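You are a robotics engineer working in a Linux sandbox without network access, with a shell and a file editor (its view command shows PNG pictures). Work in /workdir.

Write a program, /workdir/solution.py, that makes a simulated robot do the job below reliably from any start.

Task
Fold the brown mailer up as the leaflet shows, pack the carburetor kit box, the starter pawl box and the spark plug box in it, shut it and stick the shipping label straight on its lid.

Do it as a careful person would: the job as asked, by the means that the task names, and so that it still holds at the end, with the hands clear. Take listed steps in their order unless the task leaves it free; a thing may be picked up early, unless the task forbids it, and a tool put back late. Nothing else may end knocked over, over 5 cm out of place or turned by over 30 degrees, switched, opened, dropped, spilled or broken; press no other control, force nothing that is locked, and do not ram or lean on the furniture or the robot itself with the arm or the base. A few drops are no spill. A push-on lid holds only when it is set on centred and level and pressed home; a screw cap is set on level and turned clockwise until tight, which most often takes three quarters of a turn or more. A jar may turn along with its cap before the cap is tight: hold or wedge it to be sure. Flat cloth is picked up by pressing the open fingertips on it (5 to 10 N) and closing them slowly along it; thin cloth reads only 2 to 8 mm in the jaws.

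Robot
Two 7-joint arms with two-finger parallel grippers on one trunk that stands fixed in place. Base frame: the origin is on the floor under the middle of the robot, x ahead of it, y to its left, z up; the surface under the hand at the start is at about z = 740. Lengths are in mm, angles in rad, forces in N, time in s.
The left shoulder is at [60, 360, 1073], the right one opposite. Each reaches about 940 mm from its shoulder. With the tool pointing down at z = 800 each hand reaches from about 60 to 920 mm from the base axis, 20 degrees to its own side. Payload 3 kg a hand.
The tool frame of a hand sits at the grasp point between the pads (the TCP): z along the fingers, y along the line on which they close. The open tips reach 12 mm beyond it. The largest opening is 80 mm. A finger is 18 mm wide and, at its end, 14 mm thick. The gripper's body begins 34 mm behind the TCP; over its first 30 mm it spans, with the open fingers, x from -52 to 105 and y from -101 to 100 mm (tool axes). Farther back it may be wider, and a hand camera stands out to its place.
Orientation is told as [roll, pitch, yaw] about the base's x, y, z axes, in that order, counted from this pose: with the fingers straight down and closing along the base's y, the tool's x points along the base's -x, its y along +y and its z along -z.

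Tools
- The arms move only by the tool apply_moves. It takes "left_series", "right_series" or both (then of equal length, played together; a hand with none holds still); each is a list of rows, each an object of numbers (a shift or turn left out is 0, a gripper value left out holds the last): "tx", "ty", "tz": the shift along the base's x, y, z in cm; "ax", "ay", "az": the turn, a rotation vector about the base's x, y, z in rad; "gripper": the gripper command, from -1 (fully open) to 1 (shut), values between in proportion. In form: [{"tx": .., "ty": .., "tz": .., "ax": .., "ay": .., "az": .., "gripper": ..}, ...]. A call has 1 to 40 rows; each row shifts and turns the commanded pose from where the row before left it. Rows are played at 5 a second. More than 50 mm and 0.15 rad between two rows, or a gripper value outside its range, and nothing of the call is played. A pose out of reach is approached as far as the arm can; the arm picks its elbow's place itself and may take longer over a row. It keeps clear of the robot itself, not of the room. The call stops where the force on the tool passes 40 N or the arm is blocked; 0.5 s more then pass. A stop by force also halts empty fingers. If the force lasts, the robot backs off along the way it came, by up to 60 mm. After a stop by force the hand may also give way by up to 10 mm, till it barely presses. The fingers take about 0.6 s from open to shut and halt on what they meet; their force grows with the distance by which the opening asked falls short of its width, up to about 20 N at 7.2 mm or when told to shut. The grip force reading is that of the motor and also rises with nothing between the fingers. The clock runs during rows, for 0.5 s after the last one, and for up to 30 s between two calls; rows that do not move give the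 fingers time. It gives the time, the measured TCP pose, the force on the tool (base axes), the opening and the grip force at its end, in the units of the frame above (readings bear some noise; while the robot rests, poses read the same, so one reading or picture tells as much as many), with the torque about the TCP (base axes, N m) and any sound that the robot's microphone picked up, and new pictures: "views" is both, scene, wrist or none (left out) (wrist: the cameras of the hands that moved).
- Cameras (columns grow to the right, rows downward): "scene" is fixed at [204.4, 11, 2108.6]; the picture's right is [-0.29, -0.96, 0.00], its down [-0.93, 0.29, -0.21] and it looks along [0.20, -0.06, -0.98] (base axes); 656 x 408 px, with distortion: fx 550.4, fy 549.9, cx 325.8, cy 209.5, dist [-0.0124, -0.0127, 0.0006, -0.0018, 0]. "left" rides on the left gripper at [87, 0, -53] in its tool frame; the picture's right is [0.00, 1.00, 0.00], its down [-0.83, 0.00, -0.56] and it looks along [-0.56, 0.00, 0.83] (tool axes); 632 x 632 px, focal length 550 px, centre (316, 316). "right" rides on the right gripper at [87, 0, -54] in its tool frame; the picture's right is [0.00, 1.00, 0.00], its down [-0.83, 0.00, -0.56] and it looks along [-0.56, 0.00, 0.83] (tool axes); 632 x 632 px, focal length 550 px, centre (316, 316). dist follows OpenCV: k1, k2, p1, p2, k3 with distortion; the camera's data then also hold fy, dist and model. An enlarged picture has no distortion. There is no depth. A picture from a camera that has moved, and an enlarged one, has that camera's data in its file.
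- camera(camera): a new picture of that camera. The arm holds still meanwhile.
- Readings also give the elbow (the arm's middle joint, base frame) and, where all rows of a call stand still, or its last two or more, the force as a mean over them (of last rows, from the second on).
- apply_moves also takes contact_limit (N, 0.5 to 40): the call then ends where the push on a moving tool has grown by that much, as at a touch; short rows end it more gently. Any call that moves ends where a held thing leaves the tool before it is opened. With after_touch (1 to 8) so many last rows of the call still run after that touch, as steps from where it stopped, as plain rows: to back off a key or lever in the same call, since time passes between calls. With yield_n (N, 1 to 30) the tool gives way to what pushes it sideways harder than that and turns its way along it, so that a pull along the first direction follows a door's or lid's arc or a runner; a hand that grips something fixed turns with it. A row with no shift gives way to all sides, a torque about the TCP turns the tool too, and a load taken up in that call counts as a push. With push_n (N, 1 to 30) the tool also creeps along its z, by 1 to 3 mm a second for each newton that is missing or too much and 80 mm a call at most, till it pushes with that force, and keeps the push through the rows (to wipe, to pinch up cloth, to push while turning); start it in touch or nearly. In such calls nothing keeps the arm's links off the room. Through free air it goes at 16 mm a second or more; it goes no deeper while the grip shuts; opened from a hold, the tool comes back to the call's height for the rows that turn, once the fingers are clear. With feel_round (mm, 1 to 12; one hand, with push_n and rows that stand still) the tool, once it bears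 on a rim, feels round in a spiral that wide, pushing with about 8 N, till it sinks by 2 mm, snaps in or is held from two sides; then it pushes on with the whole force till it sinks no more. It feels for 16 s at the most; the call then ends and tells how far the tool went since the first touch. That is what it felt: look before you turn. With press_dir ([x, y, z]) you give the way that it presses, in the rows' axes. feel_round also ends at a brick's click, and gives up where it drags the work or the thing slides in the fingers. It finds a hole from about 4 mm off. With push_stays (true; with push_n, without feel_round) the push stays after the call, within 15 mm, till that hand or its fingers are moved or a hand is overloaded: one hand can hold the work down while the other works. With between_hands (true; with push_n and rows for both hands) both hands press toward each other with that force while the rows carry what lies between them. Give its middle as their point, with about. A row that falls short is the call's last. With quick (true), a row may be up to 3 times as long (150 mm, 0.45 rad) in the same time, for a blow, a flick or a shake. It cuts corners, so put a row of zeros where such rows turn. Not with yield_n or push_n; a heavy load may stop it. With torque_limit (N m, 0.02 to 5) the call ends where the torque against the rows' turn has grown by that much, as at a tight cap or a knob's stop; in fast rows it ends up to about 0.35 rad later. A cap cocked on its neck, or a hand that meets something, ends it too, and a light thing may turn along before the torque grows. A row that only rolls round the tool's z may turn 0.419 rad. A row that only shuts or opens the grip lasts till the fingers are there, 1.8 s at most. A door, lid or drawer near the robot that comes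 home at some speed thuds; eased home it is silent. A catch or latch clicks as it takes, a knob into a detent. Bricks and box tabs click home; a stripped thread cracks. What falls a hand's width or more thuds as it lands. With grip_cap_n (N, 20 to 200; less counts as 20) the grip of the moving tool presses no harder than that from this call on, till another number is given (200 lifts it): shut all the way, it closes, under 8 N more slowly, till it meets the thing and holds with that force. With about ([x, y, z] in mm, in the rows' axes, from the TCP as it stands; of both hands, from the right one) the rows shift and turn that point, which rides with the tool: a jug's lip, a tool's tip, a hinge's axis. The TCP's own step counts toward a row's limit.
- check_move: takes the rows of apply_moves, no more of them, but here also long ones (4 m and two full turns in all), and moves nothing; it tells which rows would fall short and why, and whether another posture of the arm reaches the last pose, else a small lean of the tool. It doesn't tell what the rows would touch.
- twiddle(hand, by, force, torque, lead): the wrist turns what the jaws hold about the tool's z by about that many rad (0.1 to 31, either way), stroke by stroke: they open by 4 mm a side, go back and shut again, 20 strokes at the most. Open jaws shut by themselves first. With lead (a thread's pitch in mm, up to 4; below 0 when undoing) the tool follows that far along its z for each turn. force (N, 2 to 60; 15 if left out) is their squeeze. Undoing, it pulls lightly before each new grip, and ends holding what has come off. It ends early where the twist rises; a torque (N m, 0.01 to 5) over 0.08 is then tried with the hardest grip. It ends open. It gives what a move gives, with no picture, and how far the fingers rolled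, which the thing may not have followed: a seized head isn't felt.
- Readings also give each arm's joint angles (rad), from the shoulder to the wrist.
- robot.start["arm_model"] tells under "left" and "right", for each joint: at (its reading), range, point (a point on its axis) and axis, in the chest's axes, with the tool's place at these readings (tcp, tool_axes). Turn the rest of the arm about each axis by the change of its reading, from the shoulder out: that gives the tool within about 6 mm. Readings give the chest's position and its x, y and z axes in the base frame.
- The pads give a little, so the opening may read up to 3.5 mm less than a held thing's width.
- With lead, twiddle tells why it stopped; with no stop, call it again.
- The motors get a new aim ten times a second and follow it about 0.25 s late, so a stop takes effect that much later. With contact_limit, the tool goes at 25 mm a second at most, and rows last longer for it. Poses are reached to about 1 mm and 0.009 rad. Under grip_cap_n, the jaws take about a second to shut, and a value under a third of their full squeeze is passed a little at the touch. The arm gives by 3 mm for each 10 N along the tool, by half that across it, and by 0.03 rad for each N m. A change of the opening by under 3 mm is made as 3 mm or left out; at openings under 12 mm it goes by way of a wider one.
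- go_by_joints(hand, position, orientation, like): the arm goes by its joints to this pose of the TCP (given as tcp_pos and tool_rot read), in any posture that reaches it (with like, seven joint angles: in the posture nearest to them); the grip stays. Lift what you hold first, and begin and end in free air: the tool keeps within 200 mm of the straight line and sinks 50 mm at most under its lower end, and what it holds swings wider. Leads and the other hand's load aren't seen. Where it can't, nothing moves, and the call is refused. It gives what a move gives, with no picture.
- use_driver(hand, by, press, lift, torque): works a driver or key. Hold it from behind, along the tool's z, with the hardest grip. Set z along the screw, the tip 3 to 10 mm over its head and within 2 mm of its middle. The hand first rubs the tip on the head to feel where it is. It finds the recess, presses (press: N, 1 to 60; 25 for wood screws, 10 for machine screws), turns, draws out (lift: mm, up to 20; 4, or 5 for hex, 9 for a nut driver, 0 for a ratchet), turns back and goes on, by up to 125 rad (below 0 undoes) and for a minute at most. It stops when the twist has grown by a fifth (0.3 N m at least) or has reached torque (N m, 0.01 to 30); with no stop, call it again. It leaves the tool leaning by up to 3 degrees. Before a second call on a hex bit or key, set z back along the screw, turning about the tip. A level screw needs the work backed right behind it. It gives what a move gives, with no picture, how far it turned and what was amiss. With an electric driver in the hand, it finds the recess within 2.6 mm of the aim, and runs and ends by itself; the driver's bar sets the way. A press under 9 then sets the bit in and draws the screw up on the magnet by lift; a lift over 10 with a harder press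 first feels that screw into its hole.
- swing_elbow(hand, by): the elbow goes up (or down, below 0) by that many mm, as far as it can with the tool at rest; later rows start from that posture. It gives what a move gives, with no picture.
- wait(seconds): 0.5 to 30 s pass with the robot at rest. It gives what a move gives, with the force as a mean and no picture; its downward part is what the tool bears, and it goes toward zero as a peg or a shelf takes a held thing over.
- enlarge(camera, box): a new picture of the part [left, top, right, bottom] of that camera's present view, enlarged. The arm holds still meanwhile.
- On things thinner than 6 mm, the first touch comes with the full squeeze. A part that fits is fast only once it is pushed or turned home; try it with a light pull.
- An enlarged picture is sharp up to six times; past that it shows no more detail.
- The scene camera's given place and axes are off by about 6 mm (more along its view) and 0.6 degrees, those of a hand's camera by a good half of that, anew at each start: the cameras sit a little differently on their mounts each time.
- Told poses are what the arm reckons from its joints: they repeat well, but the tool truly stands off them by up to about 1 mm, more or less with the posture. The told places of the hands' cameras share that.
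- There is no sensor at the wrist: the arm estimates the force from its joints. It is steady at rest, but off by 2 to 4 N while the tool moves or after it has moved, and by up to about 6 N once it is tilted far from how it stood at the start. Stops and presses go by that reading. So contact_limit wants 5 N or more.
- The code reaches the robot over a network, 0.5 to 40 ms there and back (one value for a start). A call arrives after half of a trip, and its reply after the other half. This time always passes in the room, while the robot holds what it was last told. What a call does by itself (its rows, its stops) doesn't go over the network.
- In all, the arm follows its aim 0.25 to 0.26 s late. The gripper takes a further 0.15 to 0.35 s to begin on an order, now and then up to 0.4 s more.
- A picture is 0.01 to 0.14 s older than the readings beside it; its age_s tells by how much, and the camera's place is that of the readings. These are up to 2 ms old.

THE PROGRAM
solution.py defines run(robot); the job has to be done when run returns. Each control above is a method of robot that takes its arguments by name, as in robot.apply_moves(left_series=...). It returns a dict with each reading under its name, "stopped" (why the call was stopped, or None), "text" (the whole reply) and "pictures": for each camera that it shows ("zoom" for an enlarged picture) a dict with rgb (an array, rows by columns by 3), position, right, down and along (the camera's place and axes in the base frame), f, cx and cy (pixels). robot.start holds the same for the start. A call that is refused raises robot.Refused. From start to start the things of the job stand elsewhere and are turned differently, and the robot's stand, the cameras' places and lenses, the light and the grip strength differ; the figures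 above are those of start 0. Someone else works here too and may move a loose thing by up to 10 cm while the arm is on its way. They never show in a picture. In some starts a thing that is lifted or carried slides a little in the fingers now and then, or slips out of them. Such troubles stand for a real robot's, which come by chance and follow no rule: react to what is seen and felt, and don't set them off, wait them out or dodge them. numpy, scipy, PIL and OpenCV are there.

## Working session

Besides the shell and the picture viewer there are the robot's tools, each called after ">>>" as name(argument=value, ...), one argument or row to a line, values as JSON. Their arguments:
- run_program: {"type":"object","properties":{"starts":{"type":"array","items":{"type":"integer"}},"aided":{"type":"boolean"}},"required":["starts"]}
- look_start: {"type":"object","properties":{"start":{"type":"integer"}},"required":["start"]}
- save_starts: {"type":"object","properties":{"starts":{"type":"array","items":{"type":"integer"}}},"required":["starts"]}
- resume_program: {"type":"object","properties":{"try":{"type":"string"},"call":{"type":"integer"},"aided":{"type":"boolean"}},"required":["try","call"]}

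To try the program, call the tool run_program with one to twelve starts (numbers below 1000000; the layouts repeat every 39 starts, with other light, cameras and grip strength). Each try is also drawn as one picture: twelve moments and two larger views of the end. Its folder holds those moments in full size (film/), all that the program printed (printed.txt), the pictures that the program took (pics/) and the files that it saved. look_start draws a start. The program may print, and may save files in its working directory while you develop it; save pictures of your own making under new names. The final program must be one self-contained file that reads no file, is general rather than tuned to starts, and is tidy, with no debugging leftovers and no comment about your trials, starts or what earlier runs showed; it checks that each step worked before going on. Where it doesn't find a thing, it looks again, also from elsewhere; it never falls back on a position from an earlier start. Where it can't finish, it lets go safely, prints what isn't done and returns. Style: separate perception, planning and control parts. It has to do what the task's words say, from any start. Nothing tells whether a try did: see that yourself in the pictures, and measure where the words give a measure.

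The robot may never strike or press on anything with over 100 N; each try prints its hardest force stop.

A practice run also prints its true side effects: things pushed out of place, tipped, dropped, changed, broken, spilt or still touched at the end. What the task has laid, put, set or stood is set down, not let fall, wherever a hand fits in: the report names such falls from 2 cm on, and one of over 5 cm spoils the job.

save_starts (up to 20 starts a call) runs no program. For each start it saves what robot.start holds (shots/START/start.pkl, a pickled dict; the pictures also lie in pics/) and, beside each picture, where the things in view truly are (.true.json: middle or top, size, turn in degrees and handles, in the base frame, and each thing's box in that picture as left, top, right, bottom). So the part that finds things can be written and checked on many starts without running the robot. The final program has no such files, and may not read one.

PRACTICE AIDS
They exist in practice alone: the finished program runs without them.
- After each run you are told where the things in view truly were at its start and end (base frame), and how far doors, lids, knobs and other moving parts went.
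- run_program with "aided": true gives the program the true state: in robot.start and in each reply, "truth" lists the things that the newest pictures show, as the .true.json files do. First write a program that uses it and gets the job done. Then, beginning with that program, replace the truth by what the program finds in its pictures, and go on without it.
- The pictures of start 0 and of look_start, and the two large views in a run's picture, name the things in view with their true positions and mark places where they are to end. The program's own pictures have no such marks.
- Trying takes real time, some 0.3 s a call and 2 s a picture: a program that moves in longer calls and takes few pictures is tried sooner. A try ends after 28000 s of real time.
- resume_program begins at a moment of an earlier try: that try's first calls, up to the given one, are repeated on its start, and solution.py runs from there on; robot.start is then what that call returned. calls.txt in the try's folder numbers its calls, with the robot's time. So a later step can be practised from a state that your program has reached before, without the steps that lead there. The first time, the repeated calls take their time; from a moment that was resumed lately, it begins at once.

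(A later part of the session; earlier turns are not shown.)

View /workdir/v/show.png

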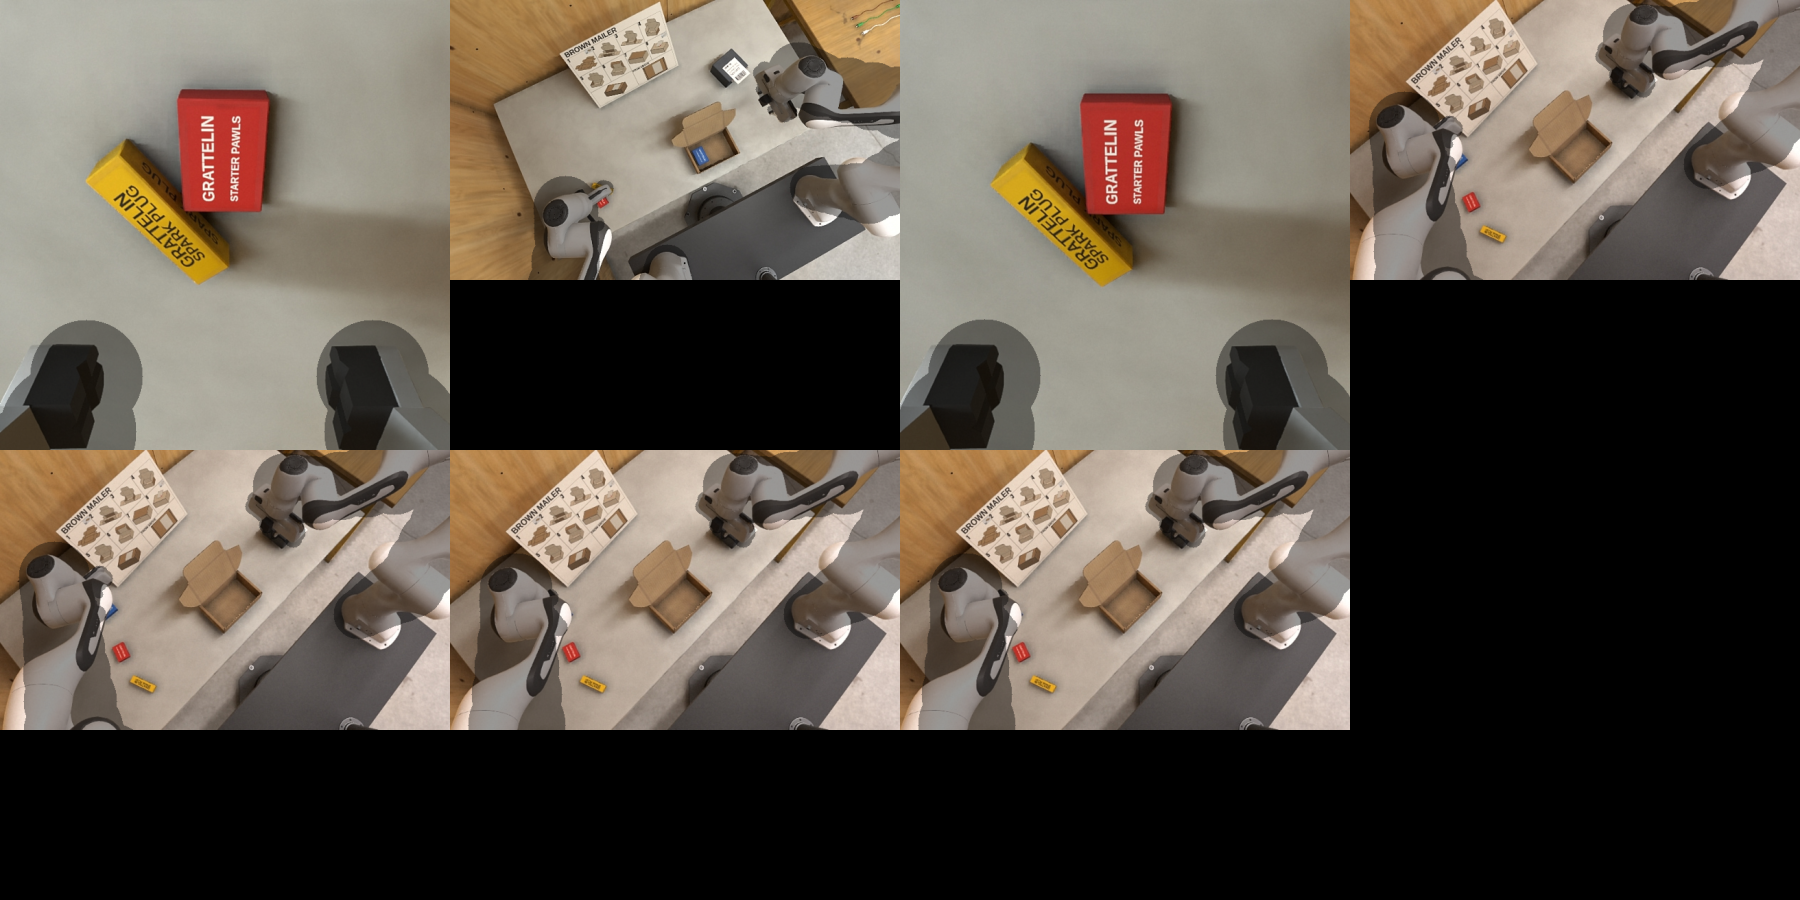

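```bash
cd /workdir; wc -l src/*.py; cat mk.sh; cat src/50_job.py
```

```text
   375 src/10_geometry.py
   144 src/20_perception.py
   236 src/22_track.py
    85 src/25_things.py
    45 src/28_eyes.py
   519 src/30_planning.py
   166 src/40_control.py
   667 src/50_job.py
    80 src/90_dev.py
  2317 total
#!/bin/bash
# mk.sh "TRUTH=2;UNTIL=99;ATTEMPTS=1" [run:step ...]   |   mk.sh final
cd /workdir
if [ "$1" = final ]; then cat src/[1-5]*.py > solution.py; else
cat src/[1-5]*.py src/90_dev.py > solution.py; echo "TRUTH=1;UNTIL=99;$1" >> solution.py; shift
python3 - "$@" >> solution.py <<'P'
import sys,pickle,zlib,base64,glob
S=[]
for a in sys.argv[1:]:
    r,i,*k=a.split(':');st=[s for s in pickle.load(open(f'runs/{r}/states.pkl','rb')) if s['step']==int(i)][int(k[0]) if k else 0];S.append(st);print(r,'call',st['n'],st['clock'],file=sys.stderr)
print(f"STATES=pickle.loads(zlib.decompress(base64.b64decode({base64.b64encode(zlib.compress(pickle.dumps(S)))!r})))")
P
fi
python3 -m py_compile solution.py && echo ok


# ======================================================================================
# The job
# ======================================================================================

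ENDS = {-1: "front", 1: "back"}
LID_CREASES = ("back wall", "lid", "tuck flap")
ATTEMPTS = 5


class Step(NamedTuple):
    name: str
    action: object
    creases: tuple = ()


class Workplace:
    """What is known of the things on the table, and the motions that several steps share."""

    def __init__(self, robot):
        self.arms = Arms(robot)
        self.eyes = Eyes(self.arms)
        self.mailer = self.edge = self.label = self.places = None
        self.boxes = {}
        self.views = []                  # the newest pictures of the mailer
        self.load = None                 # the hand that holds a box, and that box's name

    def frame(self, hand):
        return self.mailer.frame.of(hand)

    def fold(self, crease):
        return self.mailer.folds[crease]

    @property
    def feeder(self):
        return self.label.outline(FEEDER)

    # ---- looking

    def look(self, worked=None):
        """Find the mailer anew; `worked` gives the expected angles of creases that have moved."""
        expected = self.mailer.folded(worked or {})
        self.views = self.eyes.around(expected)
        mailer = track_mailer(self.views, expected, worked or {})
        if mailer is None:
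            raise Failed("the mailer is not where it was expected")
        self.mailer = mailer

    def look_again(self, creases):
        """Find the mailer after a mishap, from more and more places."""
        self.views = [self.eyes.take("scene"), *self.eyes.around(self.mailer)]
        for hand, target in itertools.product(HANDS, (self.mailer[:2], (self.edge + 250, 0))):
            mailer = track_mailer(self.views, self.mailer, creases)
            if mailer:
                self.mailer = mailer
                return
            self.views += self.view_from(hand, target, 90, 330)
            self.arms.travel(hand, rest_pose(hand))
        raise Failed("the mailer is nowhere to be seen")

    def confirm(self):
        """Make sure, just before touching it, that the mailer has not been moved."""
        seen = track_mailer(self.eyes.around(self.mailer), self.mailer, {})
        if seen and np.any(abs(wrap(vec(*seen[:3]) - self.mailer[:3])) > (6, 6, 3.5)):
            self.mailer = seen
            raise Failed("the mailer has been moved")

    def check(self, crease, least):
        if self.fold(crease) < least:
            raise Failed(f"the {crease} stays at {self.fold(crease):.0f} degrees")

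    def view_from(self, hand, target, turn, height=260):
        self.arms.travel(hand, viewing_pose(hand, target, turn, height))
        return [self.eyes.take(hand), self.eyes.take("scene")]

    def search(self, finder, views, hand):
        """What `finder` finds in the views, or else in new ones from all over this hand's side."""
        found = finder(views)
        for x, y in itertools.product((480, 700), (430, 230)):
            if found is None:
                views = views + self.view_from(hand, (x, -SIDE[hand] * y), 90, 300)
                found = finder(views)
        if found is None:
            raise Failed("it is nowhere to be seen")
        return found

    # ---- getting about, and holding the mailer

    def stand_by(self, *hands):
        for hand in hands:
            pose = standby_pose(hand, self.mailer, self.arms.aim[hand].width)
            if np.linalg.norm(pose.p - self.arms.aim[hand].p) > 15:
                self.arms.travel(hand, pose)

    def go_round(self, hand, pose):
        """Travel to a pose, round the lid once that may stand up."""
        path = round_the_lid(hand, self.mailer, self.arms.aim[hand], pose)
        self.arms.travel(hand, *path if self.fold("front wall") > 20 else [pose])

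    def press(self, hand, pose, force, confirmed=False):
        """Hold the card down; `pose` has the fingertips at the table's height."""
        self.arms.travel(hand, pose + 125 * Z)
        if not confirmed:
            self.confirm()
        self.arms.go(hand, *[pose + height * Z for height in (90, 60, 40, 29, 22)])
        self.arms.hold_down(hand, force)

    def pinch(self, hand, across=0):
        """Take the front wall; returns the frame in which the hand holds it."""
        frame = self.frame(hand).moved(-across)
        self.arms.travel(hand, wall_pinch(frame, 40, height=120), swivel=40)
        self.confirm()
        self.arms.go(hand, wall_pinch(frame, 40, height=70), wall_pinch(frame, 36), step=15)
        self.arms.go(hand, *[wall_pinch(frame, width) for width in (18, 18, 8, 8, 8, 0, 0, 0, 0)])
        if not 1.5 < self.arms.width(hand) < 4.5:
            raise Failed("the fingers missed the front wall")
        self.arms.forget_trail()
        return frame

    def unpinch(self, hand, frame):
        self.arms.go(hand, *[wall_pinch(frame, 30)] * 4, wall_pinch(frame, 30, height=130), step=25)
        self.arms.forget_trail()

    def is_at(self, place):
        return np.linalg.norm(vec(*place) - self.mailer[:2]) < 12 and abs(wrap(self.mailer.yaw + 90)) < 4

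    def shift(self, hand, frame, place):
        """Slide the pinched mailer along the table; returns the frame in which the hand now holds it."""
        if self.is_at(place):
            return frame
        goal = Mailer(*place, -90, self.mailer.folds)
        frame = goal.frame.of(hand).moved(*self.frame(hand).local(frame.origin)[:2])
        self.arms.go(hand, wall_pinch(frame, 0), step=8, turn=2, carrying=True)
        self.arms.forget_trail()
        self.mailer = goal
        return frame

    def bring_to(self, place):
        """Slide the mailer, by its front wall, back to a place that it has strayed far from."""
        if np.linalg.norm(vec(*place) - self.mailer[:2]) > 30 or abs(wrap(self.mailer.yaw + 90)) > 8:
            self.stand_by(*HANDS)
            held = self.pinch("right", FAR_PINCH if min(place[1], self.mailer.y) < 90 else 0)
            self.unpinch("right", self.shift("right", held, place))
            self.stand_by("right")
            self.look()

    def set_down(self, hand, box, pose_at):
        """Lower the held box till it touches, and let go; `pose_at` takes a height and an opening."""
        self.arms.go(hand, pose_at(0, box.size[1] - 8), step=5, contact_limit=8, carrying=True)
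        above = self.arms.aim[hand].p[2] - pose_at(0, 0).p[2]
        if above > box.size[2] + 12:
            raise Failed("the box is held up on its way down")
        opened = self.arms.aim[hand].grip(box.size[1] + 12)
        self.load = None
        self.arms.go(hand, *[opened] * 4, pose_at(125, opened.width), step=25)

    def set_on_table(self, hand, name, box):
        self.go_round(hand, box_grasp(hand, box, 60, -8))
        self.set_down(hand, box, lambda above, width: box_grasp(hand, box, above, width - box.size[1]))
        self.boxes[name] = box

    # ---- mishaps

    def put_back(self):
        """Set a box that is still in the hand down where it was taken."""
        hand, name = self.load
        self.load = None
        if abs(self.arms.width(hand) - self.boxes[name].size[1]) < 5.5:
            self.arms.lift(hand, max(TABLE + 125 - self.arms.aim[hand].p[2], 15))
            self.set_on_table(hand, name, self.boxes[name])

    def relieve(self, hand):
        self.arms.resume_from_measured(hand)
        if self.arms.force(hand)[2] > 9:
            self.arms.go(hand, self.arms.aim[hand] + 12 * Z)

    def let_go(self, hand):
        self.arms.grip(hand, min(self.arms.width(hand) + 24, 80))
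        if self.arms.aim[hand].p[2] < TABLE + 130:
            self.arms.go(hand, self.arms.aim[hand].drawn_back(70), step=15)

    def withdraw(self, hand):
        if self.arms.width(hand) < 15:
            raise Failed(f"the {hand} hand does not open")
        self.arms.lift(hand, max(TABLE + 190 - self.arms.aim[hand].p[2], 15))
        if self.mailer:
            self.go_round(hand, standby_pose(hand, self.mailer, self.arms.aim[hand].width))
        else:
            self.arms.unfold(hand, rest_pose(hand))

    def back_off(self, blocked):
        """Get both hands clear of the work, as far as each part of that can be done."""
        outer_first = sorted(HANDS, key=lambda hand: self.arms.aim[hand].p[1] * SIDE[hand])
        actions = [self.put_back] if self.load else [self.arms.retrace] if blocked else []
        actions += [functools.partial(action, hand) for hand in outer_first for action in (self.relieve, self.let_go)]
        for action in actions + [functools.partial(self.withdraw, hand) for hand in outer_first]:
            try:
                action()
            except Failed as failure:
                print(f"Backing off: {failure}")


class Job(Workplace):
    """The steps of the job. Each checks its result, and can be begun again after `back_off`."""

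    def steps(self):
        do = functools.partial
        return [Step("find the things", self.survey),
                Step("slide the blank to the table's edge", self.place_blank),
                Step("fold the front wall up", self.fold_front_wall, ("front wall",)),
                Step("raise the lid", self.raise_lid, LID_CREASES),
                Step("fold the back wall up", self.fold_back_wall, LID_CREASES),
                *[Step(f"fold the {hand} {ENDS[end]} ear in", do(self.fold_ear, hand, end),
                       (f"{hand} {ENDS[end]} ear",)) for hand in ("right", "left") for end in (1, -1)],
                *[Step(f"roll the {hand} side in", do(self.roll_side, hand),
                       ("back wall", *(f"{hand} {part}" for part in STRIP))) for hand in HANDS],
                *[Step(f"pack the {name}", do(self.pack, name)) for name in BOX_SIZES],
                *[Step(f"fold the {hand} lid wing in", do(self.fold_wing, hand), ("lid", f"{hand} lid wing"))
                  for hand in HANDS],
                Step("fold the tuck flap", self.fold_flap, LID_CREASES[1:]),
                Step("shut the lid", self.shut_lid, (*LID_CREASES[1:], "left lid wing", "right lid wing")),
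                Step("stick the label on the lid", self.stick_label)]

    # ---- finding the things, and sliding the blank

    def survey(self):
        for hand in HANDS:
            self.arms.unfold(hand, rest_pose(hand))
        views = [self.eyes.take(camera) for camera in ("scene", *HANDS)]
        blank = self.search(find_blank, views, "left")
        views.append(self.eyes.close_up(blank.corners))
        for hand in HANDS:
            for turn in (0, 180):
                views += self.view_from(hand, place_of(blank)[:2], turn)
            self.arms.travel(hand, rest_pose(hand))
        blank = self.eyes.calibrate(views, blank)
        if blank is None:
            raise Failed("the pictures of the blank do not agree")
        self.edge = find_table_edge(views)
        self.label = self.search(find_label, views, "right")
        for name in BOX_SIZES:
            self.boxes[name] = self.search(lambda views: find_box(views, name, self.edge), views, "left")
        self.mailer = blank

    def place_blank(self):
        self.places = plan_work_places(self.edge, self.feeder, self.mailer.y)
        for _ in range(8):
            path = plan_slide(place_of(self.mailer), self.places, self.edge, self.feeder, self.boxes.values())
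            hindering = np.flatnonzero(boxes_in_the_way(path, self.places, self.boxes.values()))
            if len(hindering):
                self.park_box(list(self.boxes)[hindering[0]], path)
            elif np.all(abs(path[-1] - path[0]) < (6, 15, 3)):
                return
            else:
                self.stroke(path)
        raise Failed("the blank does not follow the hands")

    def stroke(self, path):
        """Slide the blank under both hands, along as much of the path as they can follow."""
        count, grasp = plan_stroke(path, self.edge, self.feeder)
        if count < 2:
            raise Failed("the hands find no place on the blank")
        hovering = pressing_poses(path[0], grasp, 150)
        for hand in sorted(HANDS, key=lambda hand: -np.linalg.norm(hovering[hand].p - self.arms.aim[OTHER[hand]].p)):
            self.arms.travel(hand, hovering[hand])
        self.look()
        if np.linalg.norm(wrap(place_of(self.mailer) - path[0])) > 8:
            return
        self.arms.move({hand: [pose + height * Z for height in (110, 70, 40, 24, 16)]
                        for hand, pose in pressing_poses(path[0], grasp, 0).items()})
        self.arms.move({hand: [self.arms.aim[hand]] * 8 for hand in HANDS}, push_n=8, **DOWNWARD)
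        poses = {hand: [pressing_poses(place, grasp, 0)[hand] for place in path[:count]] for hand in HANDS}
        self.arms.move({hand: [pose + (self.arms.aim[hand].p - poses[hand][0].p) for pose in poses[hand][1:]]
                        for hand in HANDS}, step=16, push_n=8, **DOWNWARD)
        self.arms.move({hand: [self.arms.aim[hand] + height * Z for height in (12, 160)] for hand in HANDS})
        for hand in HANDS:
            self.arms.resume_from_measured(hand)
        self.mailer = blank_at(path[count - 1])
        self.look()

    # ---- the small boxes

    def other_boxes(self, name):
        return [box for other, box in self.boxes.items() if other != name]

    def find_box_again(self, name):
        """The box as seen from close above it, and the hand that stands there."""
        for _ in range(4):
            hand = "left" if self.boxes[name].y > self.mailer.y - 100 else "right"
            lookout = box_lookout(hand, self.boxes[name], self.edge)
            far = np.linalg.norm(self.arms.aim[hand].p[:2] - lookout.p[:2]) > 110
            (self.go_round if far else self.arms.travel)(hand, lookout)
            views = [self.eyes.take(hand), self.eyes.take("scene")]
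            box = self.boxes[name] = self.search(lambda views: find_box(views, name, self.edge), views, hand)
            if np.linalg.norm(box_lookout(hand, box, self.edge).p - self.arms.aim[hand].p) < 25:
< truncated lines 322-410 >
...))
        self.arms.move({"right": [tipped(angle) for angle in (4, 8, 12, 15, 15, 15)],
                        "left": [scoop(frame, *place) for place in
                                 ((120, 130), (115, 110), (108, 90), (100, 70), (90, 14), (60, 12))]},
                       step=10, turn=4, carrying=True)
        self.arms.move({"right": [tipped(angle) for angle in (10, 5, 2, 0)],
                        "left": [scoop(frame, 62, 14), *[scoop_swing(frame, angle) for angle in (12, 16, 21)]]},
                       step=7, turn=2.5, carrying=True)
        self.unpinch("right", held)
        self.hold_base()
        self.arms.go("left", *[scoop_swing(frame, angle) for angle in range(25, 91, 5)], step=10)
        self.arms.wait(4)
        self.arms.go("left", *[behind_flap(frame.moved(32), angle) for angle in (86, 75, 65, 55, 46, 37)], step=15)
        self.look({"back wall": 44})
        self.check("back wall", 30)

    def fold_back_wall(self):
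        if self.fold("back wall") > 60:
            return
        frame = self.frame("left").moved(32)
        way = way_behind_lid(frame, self.fold("back wall"))
        if self.arms.force("right")[2] < 9:
            self.hold_base()
        if np.linalg.norm(way[0].p - self.arms.aim["left"].p) > 70:
            del way[0]
            self.go_round("left", way[0] + 50 * Z)
        self.arms.go("left", *way, step=15)
        self.arms.go("left", *[on_wall(frame, 1, angle) for angle in (80, 90, 100, 110, 120, 130, 140, 145, 150)],
                     step=5)
        self.arms.wait(10)
        self.arms.go("left", *[on_wall(frame, 1, angle) for angle in (130, 110, 90, 70)],
                     behind(frame, 1, 162, 45, 30), leanest("left", lambda lean: behind(frame, 1, 222, 160, lean), 20),
                     step=12)
        self.arms.go("left", self.arms.aim["left"] + frame.way(230, -20, 20))
        self.arms.lift("right", 140)
        self.stand_by("right", "left")
        self.look({"back wall": 75, "lid": -22})
        self.check("back wall", 60)

    # ---- the ears and the sides

    def fold_ear(self, hand, end):
        self.bring_to(self.places.sides)
        other, ear = OTHER[hand], f"{hand} {ENDS[end]} ear"
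        frame, wall, first = self.frame(hand), self.fold(f"{ENDS[end]} wall"), self.fold(ear) - 8
        start = on_ear(frame, end, wall, first, 7)
        self.arms.travel(hand, start.drawn_back(130), swivel=55 if end > 0 else 30)
        if end > 0:
            self.press(other, strip_holder(self.frame(other), 0), 12)
        else:
            held = self.pinch(other)
            self.arms.go(other, wall_pinch(held, 0) + -3.5 * Z)
        self.arms.go(hand, *[start.drawn_back(distance) for distance in (95, 60, 36, 20, 9, 0)])
        self.arms.go(hand, *[on_ear(frame, end, wall, angle) for angle in range(0, 151, 15) if angle > first], step=8)
        self.arms.wait(6)
        self.arms.go(hand, *[on_ear(frame, end, wall, angle) for angle in (130, 110, 90, 70)],
                     on_ear(frame, end, wall, 70, 6), step=12)
        self.arms.go(hand, self.arms.aim[hand].drawn_back(65), step=25)
        self.stand_by(hand)
        if end > 0:
            self.arms.lift(other, 130)
        else:
            self.unpinch(other, held)
        self.look({ear: 88, "back wall": min(self.fold("back wall"), 68)})
        self.check(ear, 72)

    def raise_side(self, hand, held):
        """The other hand tips the mailer, so that a finger gets under the side strip."""
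        frame, other = self.frame(hand), OTHER[hand]
        self.arms.move({other: [wall_pinch(held, 0, roll) for roll in (4, 8, 12, 12, 12, 12)],
                        hand: [under_strip(frame, *place) for place in
                               ((250, 110), (250, 100), (250, 90), (250, 80), (242, 65), (224, 65))]},
                       step=10, turn=4, carrying=True)
        self.arms.move({other: [wall_pinch(held, 0, roll) for roll in (8, 4, 0)],
                        hand: [under_strip(frame, u, 65) for u in (223, 220, 216)]}, turn=2, carrying=True)
        self.arms.go(hand, *[on_side(frame, *key) for key in SIDE_RAISING], step=8)

    def square_back_wall(self, hand):
        """Press on a back ear's top edge, which draws the back wall upright; returns the way to let it go."""
        frame, wall = self.frame(hand), self.fold("back wall")
        self.arms.travel(hand, on_ear_top(frame, wall, 70) + frame.way(0, -25), on_ear_top(frame, wall, 35))
        self.arms.go(hand, on_ear_top(frame, wall, 8), step=9)
        self.arms.bear(hand, 14, push_stays=True)
        offset = self.arms.aim[hand].p - on_ear_top(frame, wall).p
        self.arms.bear(hand, 14, *[on_ear_top(frame, angle) + offset for angle in (*np.linspace(wall, 90, 8)[1:], 90)],
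                       push_stays=True)
        return [on_ear_top(frame, angle, above) + offset for angle, above in ((85, 3), (80, 8), (80, 90))]

    def lock_side(self, hand):
        """Squeeze the doubled wall, and press it down with the palm till its tabs snap in."""
        frame = self.frame(hand)
        for height in (33, 29, 37):
            self.arms.go(hand, *[squeezing(frame, height, width) for width in (31, 31, 26, 22, 18, 14, 14, 14, 14)],
                         step=7, turn=5)
            self.arms.go(hand, frame.pose(98, 0, 28.5, width=14), *[round_side(frame, 28.5, 0)] * 5, turn=5)
            if 7 < self.arms.width(hand) < 11.5:
                break
            self.arms.grip(hand, 24)
        else:
            raise Failed("the inner wall does not come down")
        self.arms.go(hand, *[round_side(frame, height, 7) for height in (25, 22, 20, 19, 19, 19, 17.5, 17.5)])
        self.arms.go(hand, *[round_side(frame, 17.5, 12)] * 5)
        self.arms.go(hand, *[self.arms.aim[hand].grip(30)] * 4, frame.pose(96, 0, 130, width=30),
                     frame.pose(170, -10, 150, width=30), step=25)

    def roll_side(self, hand):
        other, (outer, top, inner) = OTHER[hand], [f"{hand} {part}" for part in STRIP]
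        first = self.fold(f"{other} inner wall") < 45
        self.bring_to(self.places.sides)
        self.arms.travel(hand, under_strip(self.frame(hand), 255, 135))
        held = self.pinch(other)
        self.look()
        self.raise_side(hand, held)
        if first:
            self.arms.go(hand, *[on_side(self.frame(hand), *key) for key in SIDE_CREASING], step=10)
            self.unpinch(other, held)
            letting_go = self.square_back_wall(other)
            self.look({"back wall": 91, outer: 39, top: 2, inner: 2})
        self.arms.go(hand, *[on_side(self.frame(hand), *key) for key in (SIDE_RAISING[-1], *SIDE_OVER_EARS)],
                     step=7, turn=5)
        if first:
            self.arms.go(other, *letting_go, step=20)
        self.arms.go(hand, *[on_side(self.frame(hand), *key) for key in SIDE_DOWN], step=5, turn=5)
        self.lock_side(hand)
        if not first:
            self.unpinch(other, held)
        self.stand_by(hand, other)
        self.look({"back wall": 85, outer: 90, top: 90, inner: 90})
        if self.fold(top) + self.fold(inner) < 168:
            raise Failed("the inner wall has not locked")

    # ---- the lid

    def pinch_flap(self, hand, outward):
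        frame = self.frame(hand)
        pinch = functools.partial(flap_pinch, frame, outward, Lid.of(self.mailer), self.fold("tuck flap"))
        self.arms.travel(hand, pinch(100, 50) + frame.way(90, -30), pinch(85, 50), swivel=40)
        self.confirm()
        self.arms.go(hand, pinch(30, 50), step=15)
        self.arms.go(hand, *[pinch(30, width) for width in (20, 20, 0, 0, 0, 0, 0)])
        if not 1.5 < self.arms.width(hand) < 4.5:
            raise Failed("the fingers missed the tuck flap")

    def release_flap(self, hand):
        opened = self.arms.aim[hand].grip(40)
        self.arms.go(hand, *[opened] * 4, opened.drawn_back(60), step=20)
        self.arms.go(hand, opened.drawn_back(70) + self.frame(hand).way(130, -20))

    def fold_wing(self, hand):
        self.stand_by(*HANDS)
        self.bring_to(self.places.packing)
        wing, frame, lid = f"{hand} lid wing", self.frame(hand), Lid.of(self.mailer)
        first = self.fold(wing) - 18
        self.pinch_flap(OTHER[hand], 15)
        self.arms.travel(hand, on_wing(frame, lid, first, 90) + frame.way(40, -20), on_wing(frame, lid, first, 60),
                         swivel=62)
        self.arms.go(hand, on_wing(frame, lid, first), step=15)
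        self.arms.go(hand, *[on_wing(frame, lid, angle) for angle in range(0, 151, 15) if angle > first], step=9)
        self.arms.wait(5)
        self.arms.go(hand, *[on_wing(frame, lid, angle) for angle in (130, 110, 90, 75)],
                     on_wing(frame, lid, 75, 70), step=14)
        self.arms.go(hand, self.arms.aim[hand] + frame.way(110, -60))
        self.stand_by(hand)
        self.release_flap(OTHER[hand])
        self.stand_by(OTHER[hand])
        self.look({wing: 88, "lid": self.fold("lid")})
        self.check(wing, 80)

    def hold_rim(self, hand):
        frame = self.frame(hand)
        self.arms.travel(hand, rim_holder(frame, 120) + frame.way(20, -10), swivel=40)
        self.confirm()
        self.arms.go(hand, rim_holder(frame, 80), step=9)
        self.arms.hold_down(hand, 18, 8)

    def fold_flap(self):
        hand, holder = lid_hands(self.mailer)
        frame, lid, first = self.frame(hand), Lid.of(self.mailer), self.fold("tuck flap")
        self.hold_rim(holder)
        self.pinch_flap(hand, -10)
        pinch = functools.partial(flap_pinch, frame, -10, radius=30, width=0)
        self.arms.go(hand, *[pinch(lid.at(np.interp(flap - first, (0, 50), (lid.slope, 47))), flap)
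                             for flap in range(10, 111, 10) if flap > first])
        self.arms.wait(4)
        self.arms.go(hand, *[pinch(lid.at(slope), flap) for slope, flap in ((49, 100), (52, 85), (56, 68))])
        opened = self.arms.aim[hand].grip(36)
        self.arms.go(hand, *[opened] * 4, opened.drawn_back(55), step=20)
        self.look({"lid": 56 - lid.wall, "tuck flap": 65})
        self.check("tuck flap", 45)

    def shut_lid(self):
        hand, holder = lid_hands(self.mailer)
        frame, lid, flap = self.frame(hand), Lid.of(self.mailer), self.fold("tuck flap")
        if self.arms.force(holder)[2] < 9:
            self.hold_rim(holder)
        self.arms.travel(hand, peg(frame, lid.at(85), flap, 25, 60), peg(frame, lid, flap, 25, 45),
                         peg(frame, lid, flap, 25, 20), swivel=40)
        self.arms.go(hand, *[peg(frame, lid.at(lid.slope + turned), angle, loose) for turned, angle, loose in
                             ((0, flap, 25), (4, 85, 16), (10, 100, 8), (18, 112, 2))], step=8)
        self.arms.go(hand, *[peg(frame, lid.at(slope), 112) for slope in (100, 110, 120, 130, 140, 150, 155, 160)],
                     step=9)
        pegged = self.arms.aim[hand]
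        _, v, z = frame.local(pegged.p + pegged.axes @ vec(0, -SIDE[hand] * pegged.width / 2, TIP))
        self.arms.go(hand, on_lid(frame, v - 3, z - 3, 24), on_lid(frame, -28, 80, 10), on_lid(frame, -32, 72), step=4)
        self.arms.go(hand, on_lid(frame, -32, 65), step=2)
        self.arms.go(hand, on_lid(frame, -32, 140), step=20)
        self.arms.lift(holder, 80)
        self.stand_by(*HANDS)
        self.look({"back wall": 90, "lid": 90, "tuck flap": 90})
        if Lid.of(self.mailer).slope < 176:
            raise Failed("the lid stays open")

    # ---- the label

    def pick_label(self):
        """Take the label by the end that overhangs the feeder; returns how it is held."""
        self.arms.travel("right", viewing_pose("right", self.label.origin[:2], 90, 230))
        frame = self.label = self.search(find_label, [self.eyes.take("right"), self.eyes.take("scene")], "right")
        nip = plan_nip(self.arms.kinematics["right"], frame)
        v, z = -50 + 14 * sin(nip.lean), -14 * cos(nip.lean) - 3
        width = (4 - z) / sin(nip.lean)
        self.arms.travel("right", nip.pose(frame, -45, 110, width), ready_for=nip.pose(frame, -40, -13))
        self.eyes.take("right"), self.eyes.close_up(frame.origin[None], 110)
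        self.arms.go("right", nip.pose(frame, v - 22, z + 30, width), nip.pose(frame, v - 22, z, width), step=20)
        self.arms.go("right", nip.pose(frame, v, z, width), step=6)
        self.arms.go("right", nip.pose(frame, v, z + 9, width), nip.pose(frame, v, z + 14, width / 2),
                     *[nip.pose(frame, v + 2, z + 18)] * 4, step=5)
        self.arms.go("right", *[nip.pose(frame, *place) for place in ((-30, 30), (-15, 70), (-5, 130))], step=12)
        self.eyes.take("right"), self.eyes.close_up(frame.origin[None], 150)
        return nip

    def press_label(self, frame):
        """Dab the label down from its middle outward."""
        self.arms.travel("right", frame.pose(0, 0, 60, width=28))
        for v in (0, 14, 28, 41, -14, -28, -41):
            self.arms.go("right", self.arms.aim["right"] + 12 * Z, frame.pose(0, v, 9, width=28), step=15)
            self.arms.bear("right", 7)
        self.arms.lift("right", 90)

    def stick_label(self):
        nip = self.pick_label()
        frame = Frame(self.mailer.frame.point(20, 2), self.mailer.yaw, height=TABLE + RIM + 1)
        hovering = nip.pose(frame, -4, 140)
        self.arms.unfold("right", self.arms.aim["right"].toward(hovering, 0.4)._replace(lean=vec(0, 0)) + 40 * Z)
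        self.arms.travel("right", hovering, ready_for=nip.pose(frame, -32, 14))
        self.look()
        self.arms.travel("left", label_lookout(frame))
        self.eyes.around(self.mailer)
        self.arms.go("right", *[nip.pose(frame, *place) for place in ((-4, 75), (-14, 50))], step=8)
        self.eyes.around(self.mailer)
        self.arms.go("right", nip.pose(frame, -32, 14), step=8)
        self.eyes.around(self.mailer)
        self.arms.go("right", *[nip.pose(frame, -32, 14, 16)] * 4, nip.pose(frame, -64, 16, 16),
                     nip.pose(frame, -94, 40, 16), step=7)
        self.arms.lift("right", 90)
        self.eyes.around(self.mailer)
        self.stand_by("left")
        self.press_label(frame)
        self.stand_by("right")
        self.look()


def carry_out(job, steps):
    """Do the steps in turn, each with a few attempts; returns those that are not done."""
    for index, step in enumerate(steps):
        for attempt in range(ATTEMPTS):
            try:
                if attempt and job.mailer:
                    job.look_again(step.creases)
                step.action()
                break
            except Failed as failure:
                print(f"Trying to {step.name}: {failure}")
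                job.back_off(isinstance(failure, Blocked))
        else:
            return steps[index:]
    return []


def run(robot):
    job = Job(robot)
    undone = carry_out(job, job.steps())
    print("Not done: " + "; ".join(step.name for step in undone) if undone else "The job is done.")
```

```bash
cd /workdir; sed -n 318,412p src/50_job.py
```

```text
            self.arms.go(hand, box_grasp(hand, box, 80, opening), box_grasp(hand, box, 28, opening), step=25)
            if not self.arms.go(hand, box_grasp(hand, box, 0, opening), step=5, contact_limit=8):
                self.arms.grip(hand, box.size[1] - 8)
                if abs(self.arms.width(hand) - box.size[1]) < 5:
                    self.load = hand, name
                    self.arms.go(hand, box_grasp(hand, box, 105, -8), step=22, carrying=True)
                    return hand
                self.arms.grip(hand, box.size[1] + opening)
            self.arms.lift(hand, 100)
        raise Failed(f"the fingers do not get hold of the {name}")

    def park_box(self, name, path):
        spot = plan_parking(self.boxes[name], self.other_boxes(name), path, self.places, self.edge)
        if spot is None:
            raise Failed(f"there is no room for the {name}")
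        for hand in HANDS:
            self.arms.travel(hand, rest_pose(hand))
        self.set_on_table(self.pick_box(name), name, self.boxes[name]._replace(x=spot.x, y=spot.y))

    def pack(self, name):
        if not box_in_mailer(self.views, name, self.mailer):
            self.bring_to(self.places.packing)
            hand = self.pick_box(name)
            box, pose_at = self.boxes[name], functools.partial(packing_pose, self.mailer.frame, name)
            self.go_round(hand, pose_at(95, box.size[1] - 8))
            self.confirm()
            self.set_down(hand, box, pose_at)
            self.look()
            if not box_in_mailer(self.views, name, self.mailer):
                raise Failed(f"the {name} is not in the mailer")
        del self.boxes[name]

    # ---- the front and back walls

    def fold_front_wall(self):
        if abs(self.mailer.x - self.edge - 100) > 9 or abs(wrap(self.mailer.yaw + 90)) > 5:
            self.place_blank()
        aside = np.clip(self.mailer.y - np.interp(self.mailer.x, (360, 440), (25, -80)), -40, 32)
        frame = self.frame("right").moved(aside)
        outside = behind(frame, -1, WALL_CREASE + WALL + 12, 0, 28)
        self.stand_by("left")
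        self.arms.travel("right", outside + 110 * Z, ready_for=on_wall(frame, -1, 70))
        self.press("left", self.frame("left").pose(-aside, 21, 0, 180, (14, 26)), 27)
        self.arms.go("right", *[outside + height * Z for height in (75, 45, 28, 20)])
        if self.arms.go("right", outside + -12 * Z, step=5, contact_limit=7):
            self.edge -= 16
            raise Failed("the blank does not overhang the table")
        self.arms.go("right", *[under_front_wall(frame, angle) for angle in (0, 8, 18, 30, 42, 52)],
                     *[on_wall(frame, -1, angle) for angle in range(70, 151, 10)], step=8)
        self.arms.wait(6)
        self.arms.go("right", *[on_wall(frame, -1, angle) for angle in (125, 100, 70)], step=15)
        self.arms.lift("right", 90)
        self.arms.lift("left", 130)
        self.arms.travel("left", scoop(self.frame("left"), 125, 150))
        self.look({"front wall": 84})
        self.check("front wall", 72)

    def hold_base(self):
        self.press("right", self.frame("right").pose(-20, -30, 0, 0, (0, -14)), 25, confirmed=True)

    def raise_lid(self):
        """Tip the blank to get a finger under the tuck flap, and swing that up."""
        if self.fold("back wall") > 30:
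            return
        self.arms.travel("left", scoop(self.frame("left"), 125, 150))
        held = self.shift("right", self.pinch("right", FAR_PINCH), self.places.back)
        self.look()
        frame, tipped = self.frame("left"), functools.partial(tipping_blank, self.frame("right"), wall_pinch(held, 0))
        self.arms.move({"right": [tipped(angle) for angle in (4, 8, 12, 15, 15, 15)],
                        "left": [scoop(frame, *place) for place in
                                 ((120, 130), (115, 110), (108, 90), (100, 70), (90, 14), (60, 12))]},
                       step=10, turn=4, carrying=True)
        self.arms.move({"right": [tipped(angle) for angle in (10, 5, 2, 0)],
                        "left": [scoop(frame, 62, 14), *[scoop_swing(frame, angle) for angle in (12, 16, 21)]]},
                       step=7, turn=2.5, carrying=True)
        self.unpinch("right", held)
        self.hold_base()
        self.arms.go("left", *[scoop_swing(frame, angle) for angle in range(25, 91, 5)], step=10)
        self.arms.wait(4)
        self.arms.go("left", *[behind_flap(frame.moved(32), angle) for angle in (86, 75, 65, 55, 46, 37)], step=15)
        self.look({"back wall": 44})
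        self.check("back wall", 30)

    def fold_back_wall(self):
        if self.fold("back wall") > 60:
            return
        frame = self.frame("left").moved(32)
        way = way_behind_lid(frame, self.fold("back wall"))
        if self.arms.force("right")[2] < 9:
            self.hold_base()
        if np.linalg.norm(way[0].p - self.arms.aim["left"].p) > 70:
            del way[0]
            self.go_round("left", way[0] + 50 * Z)
        self.arms.go("left", *way, step=15)
        self.arms.go("left", *[on_wall(frame, 1, angle) for angle in (80, 90, 100, 110, 120, 130, 140, 145, 150)],
```

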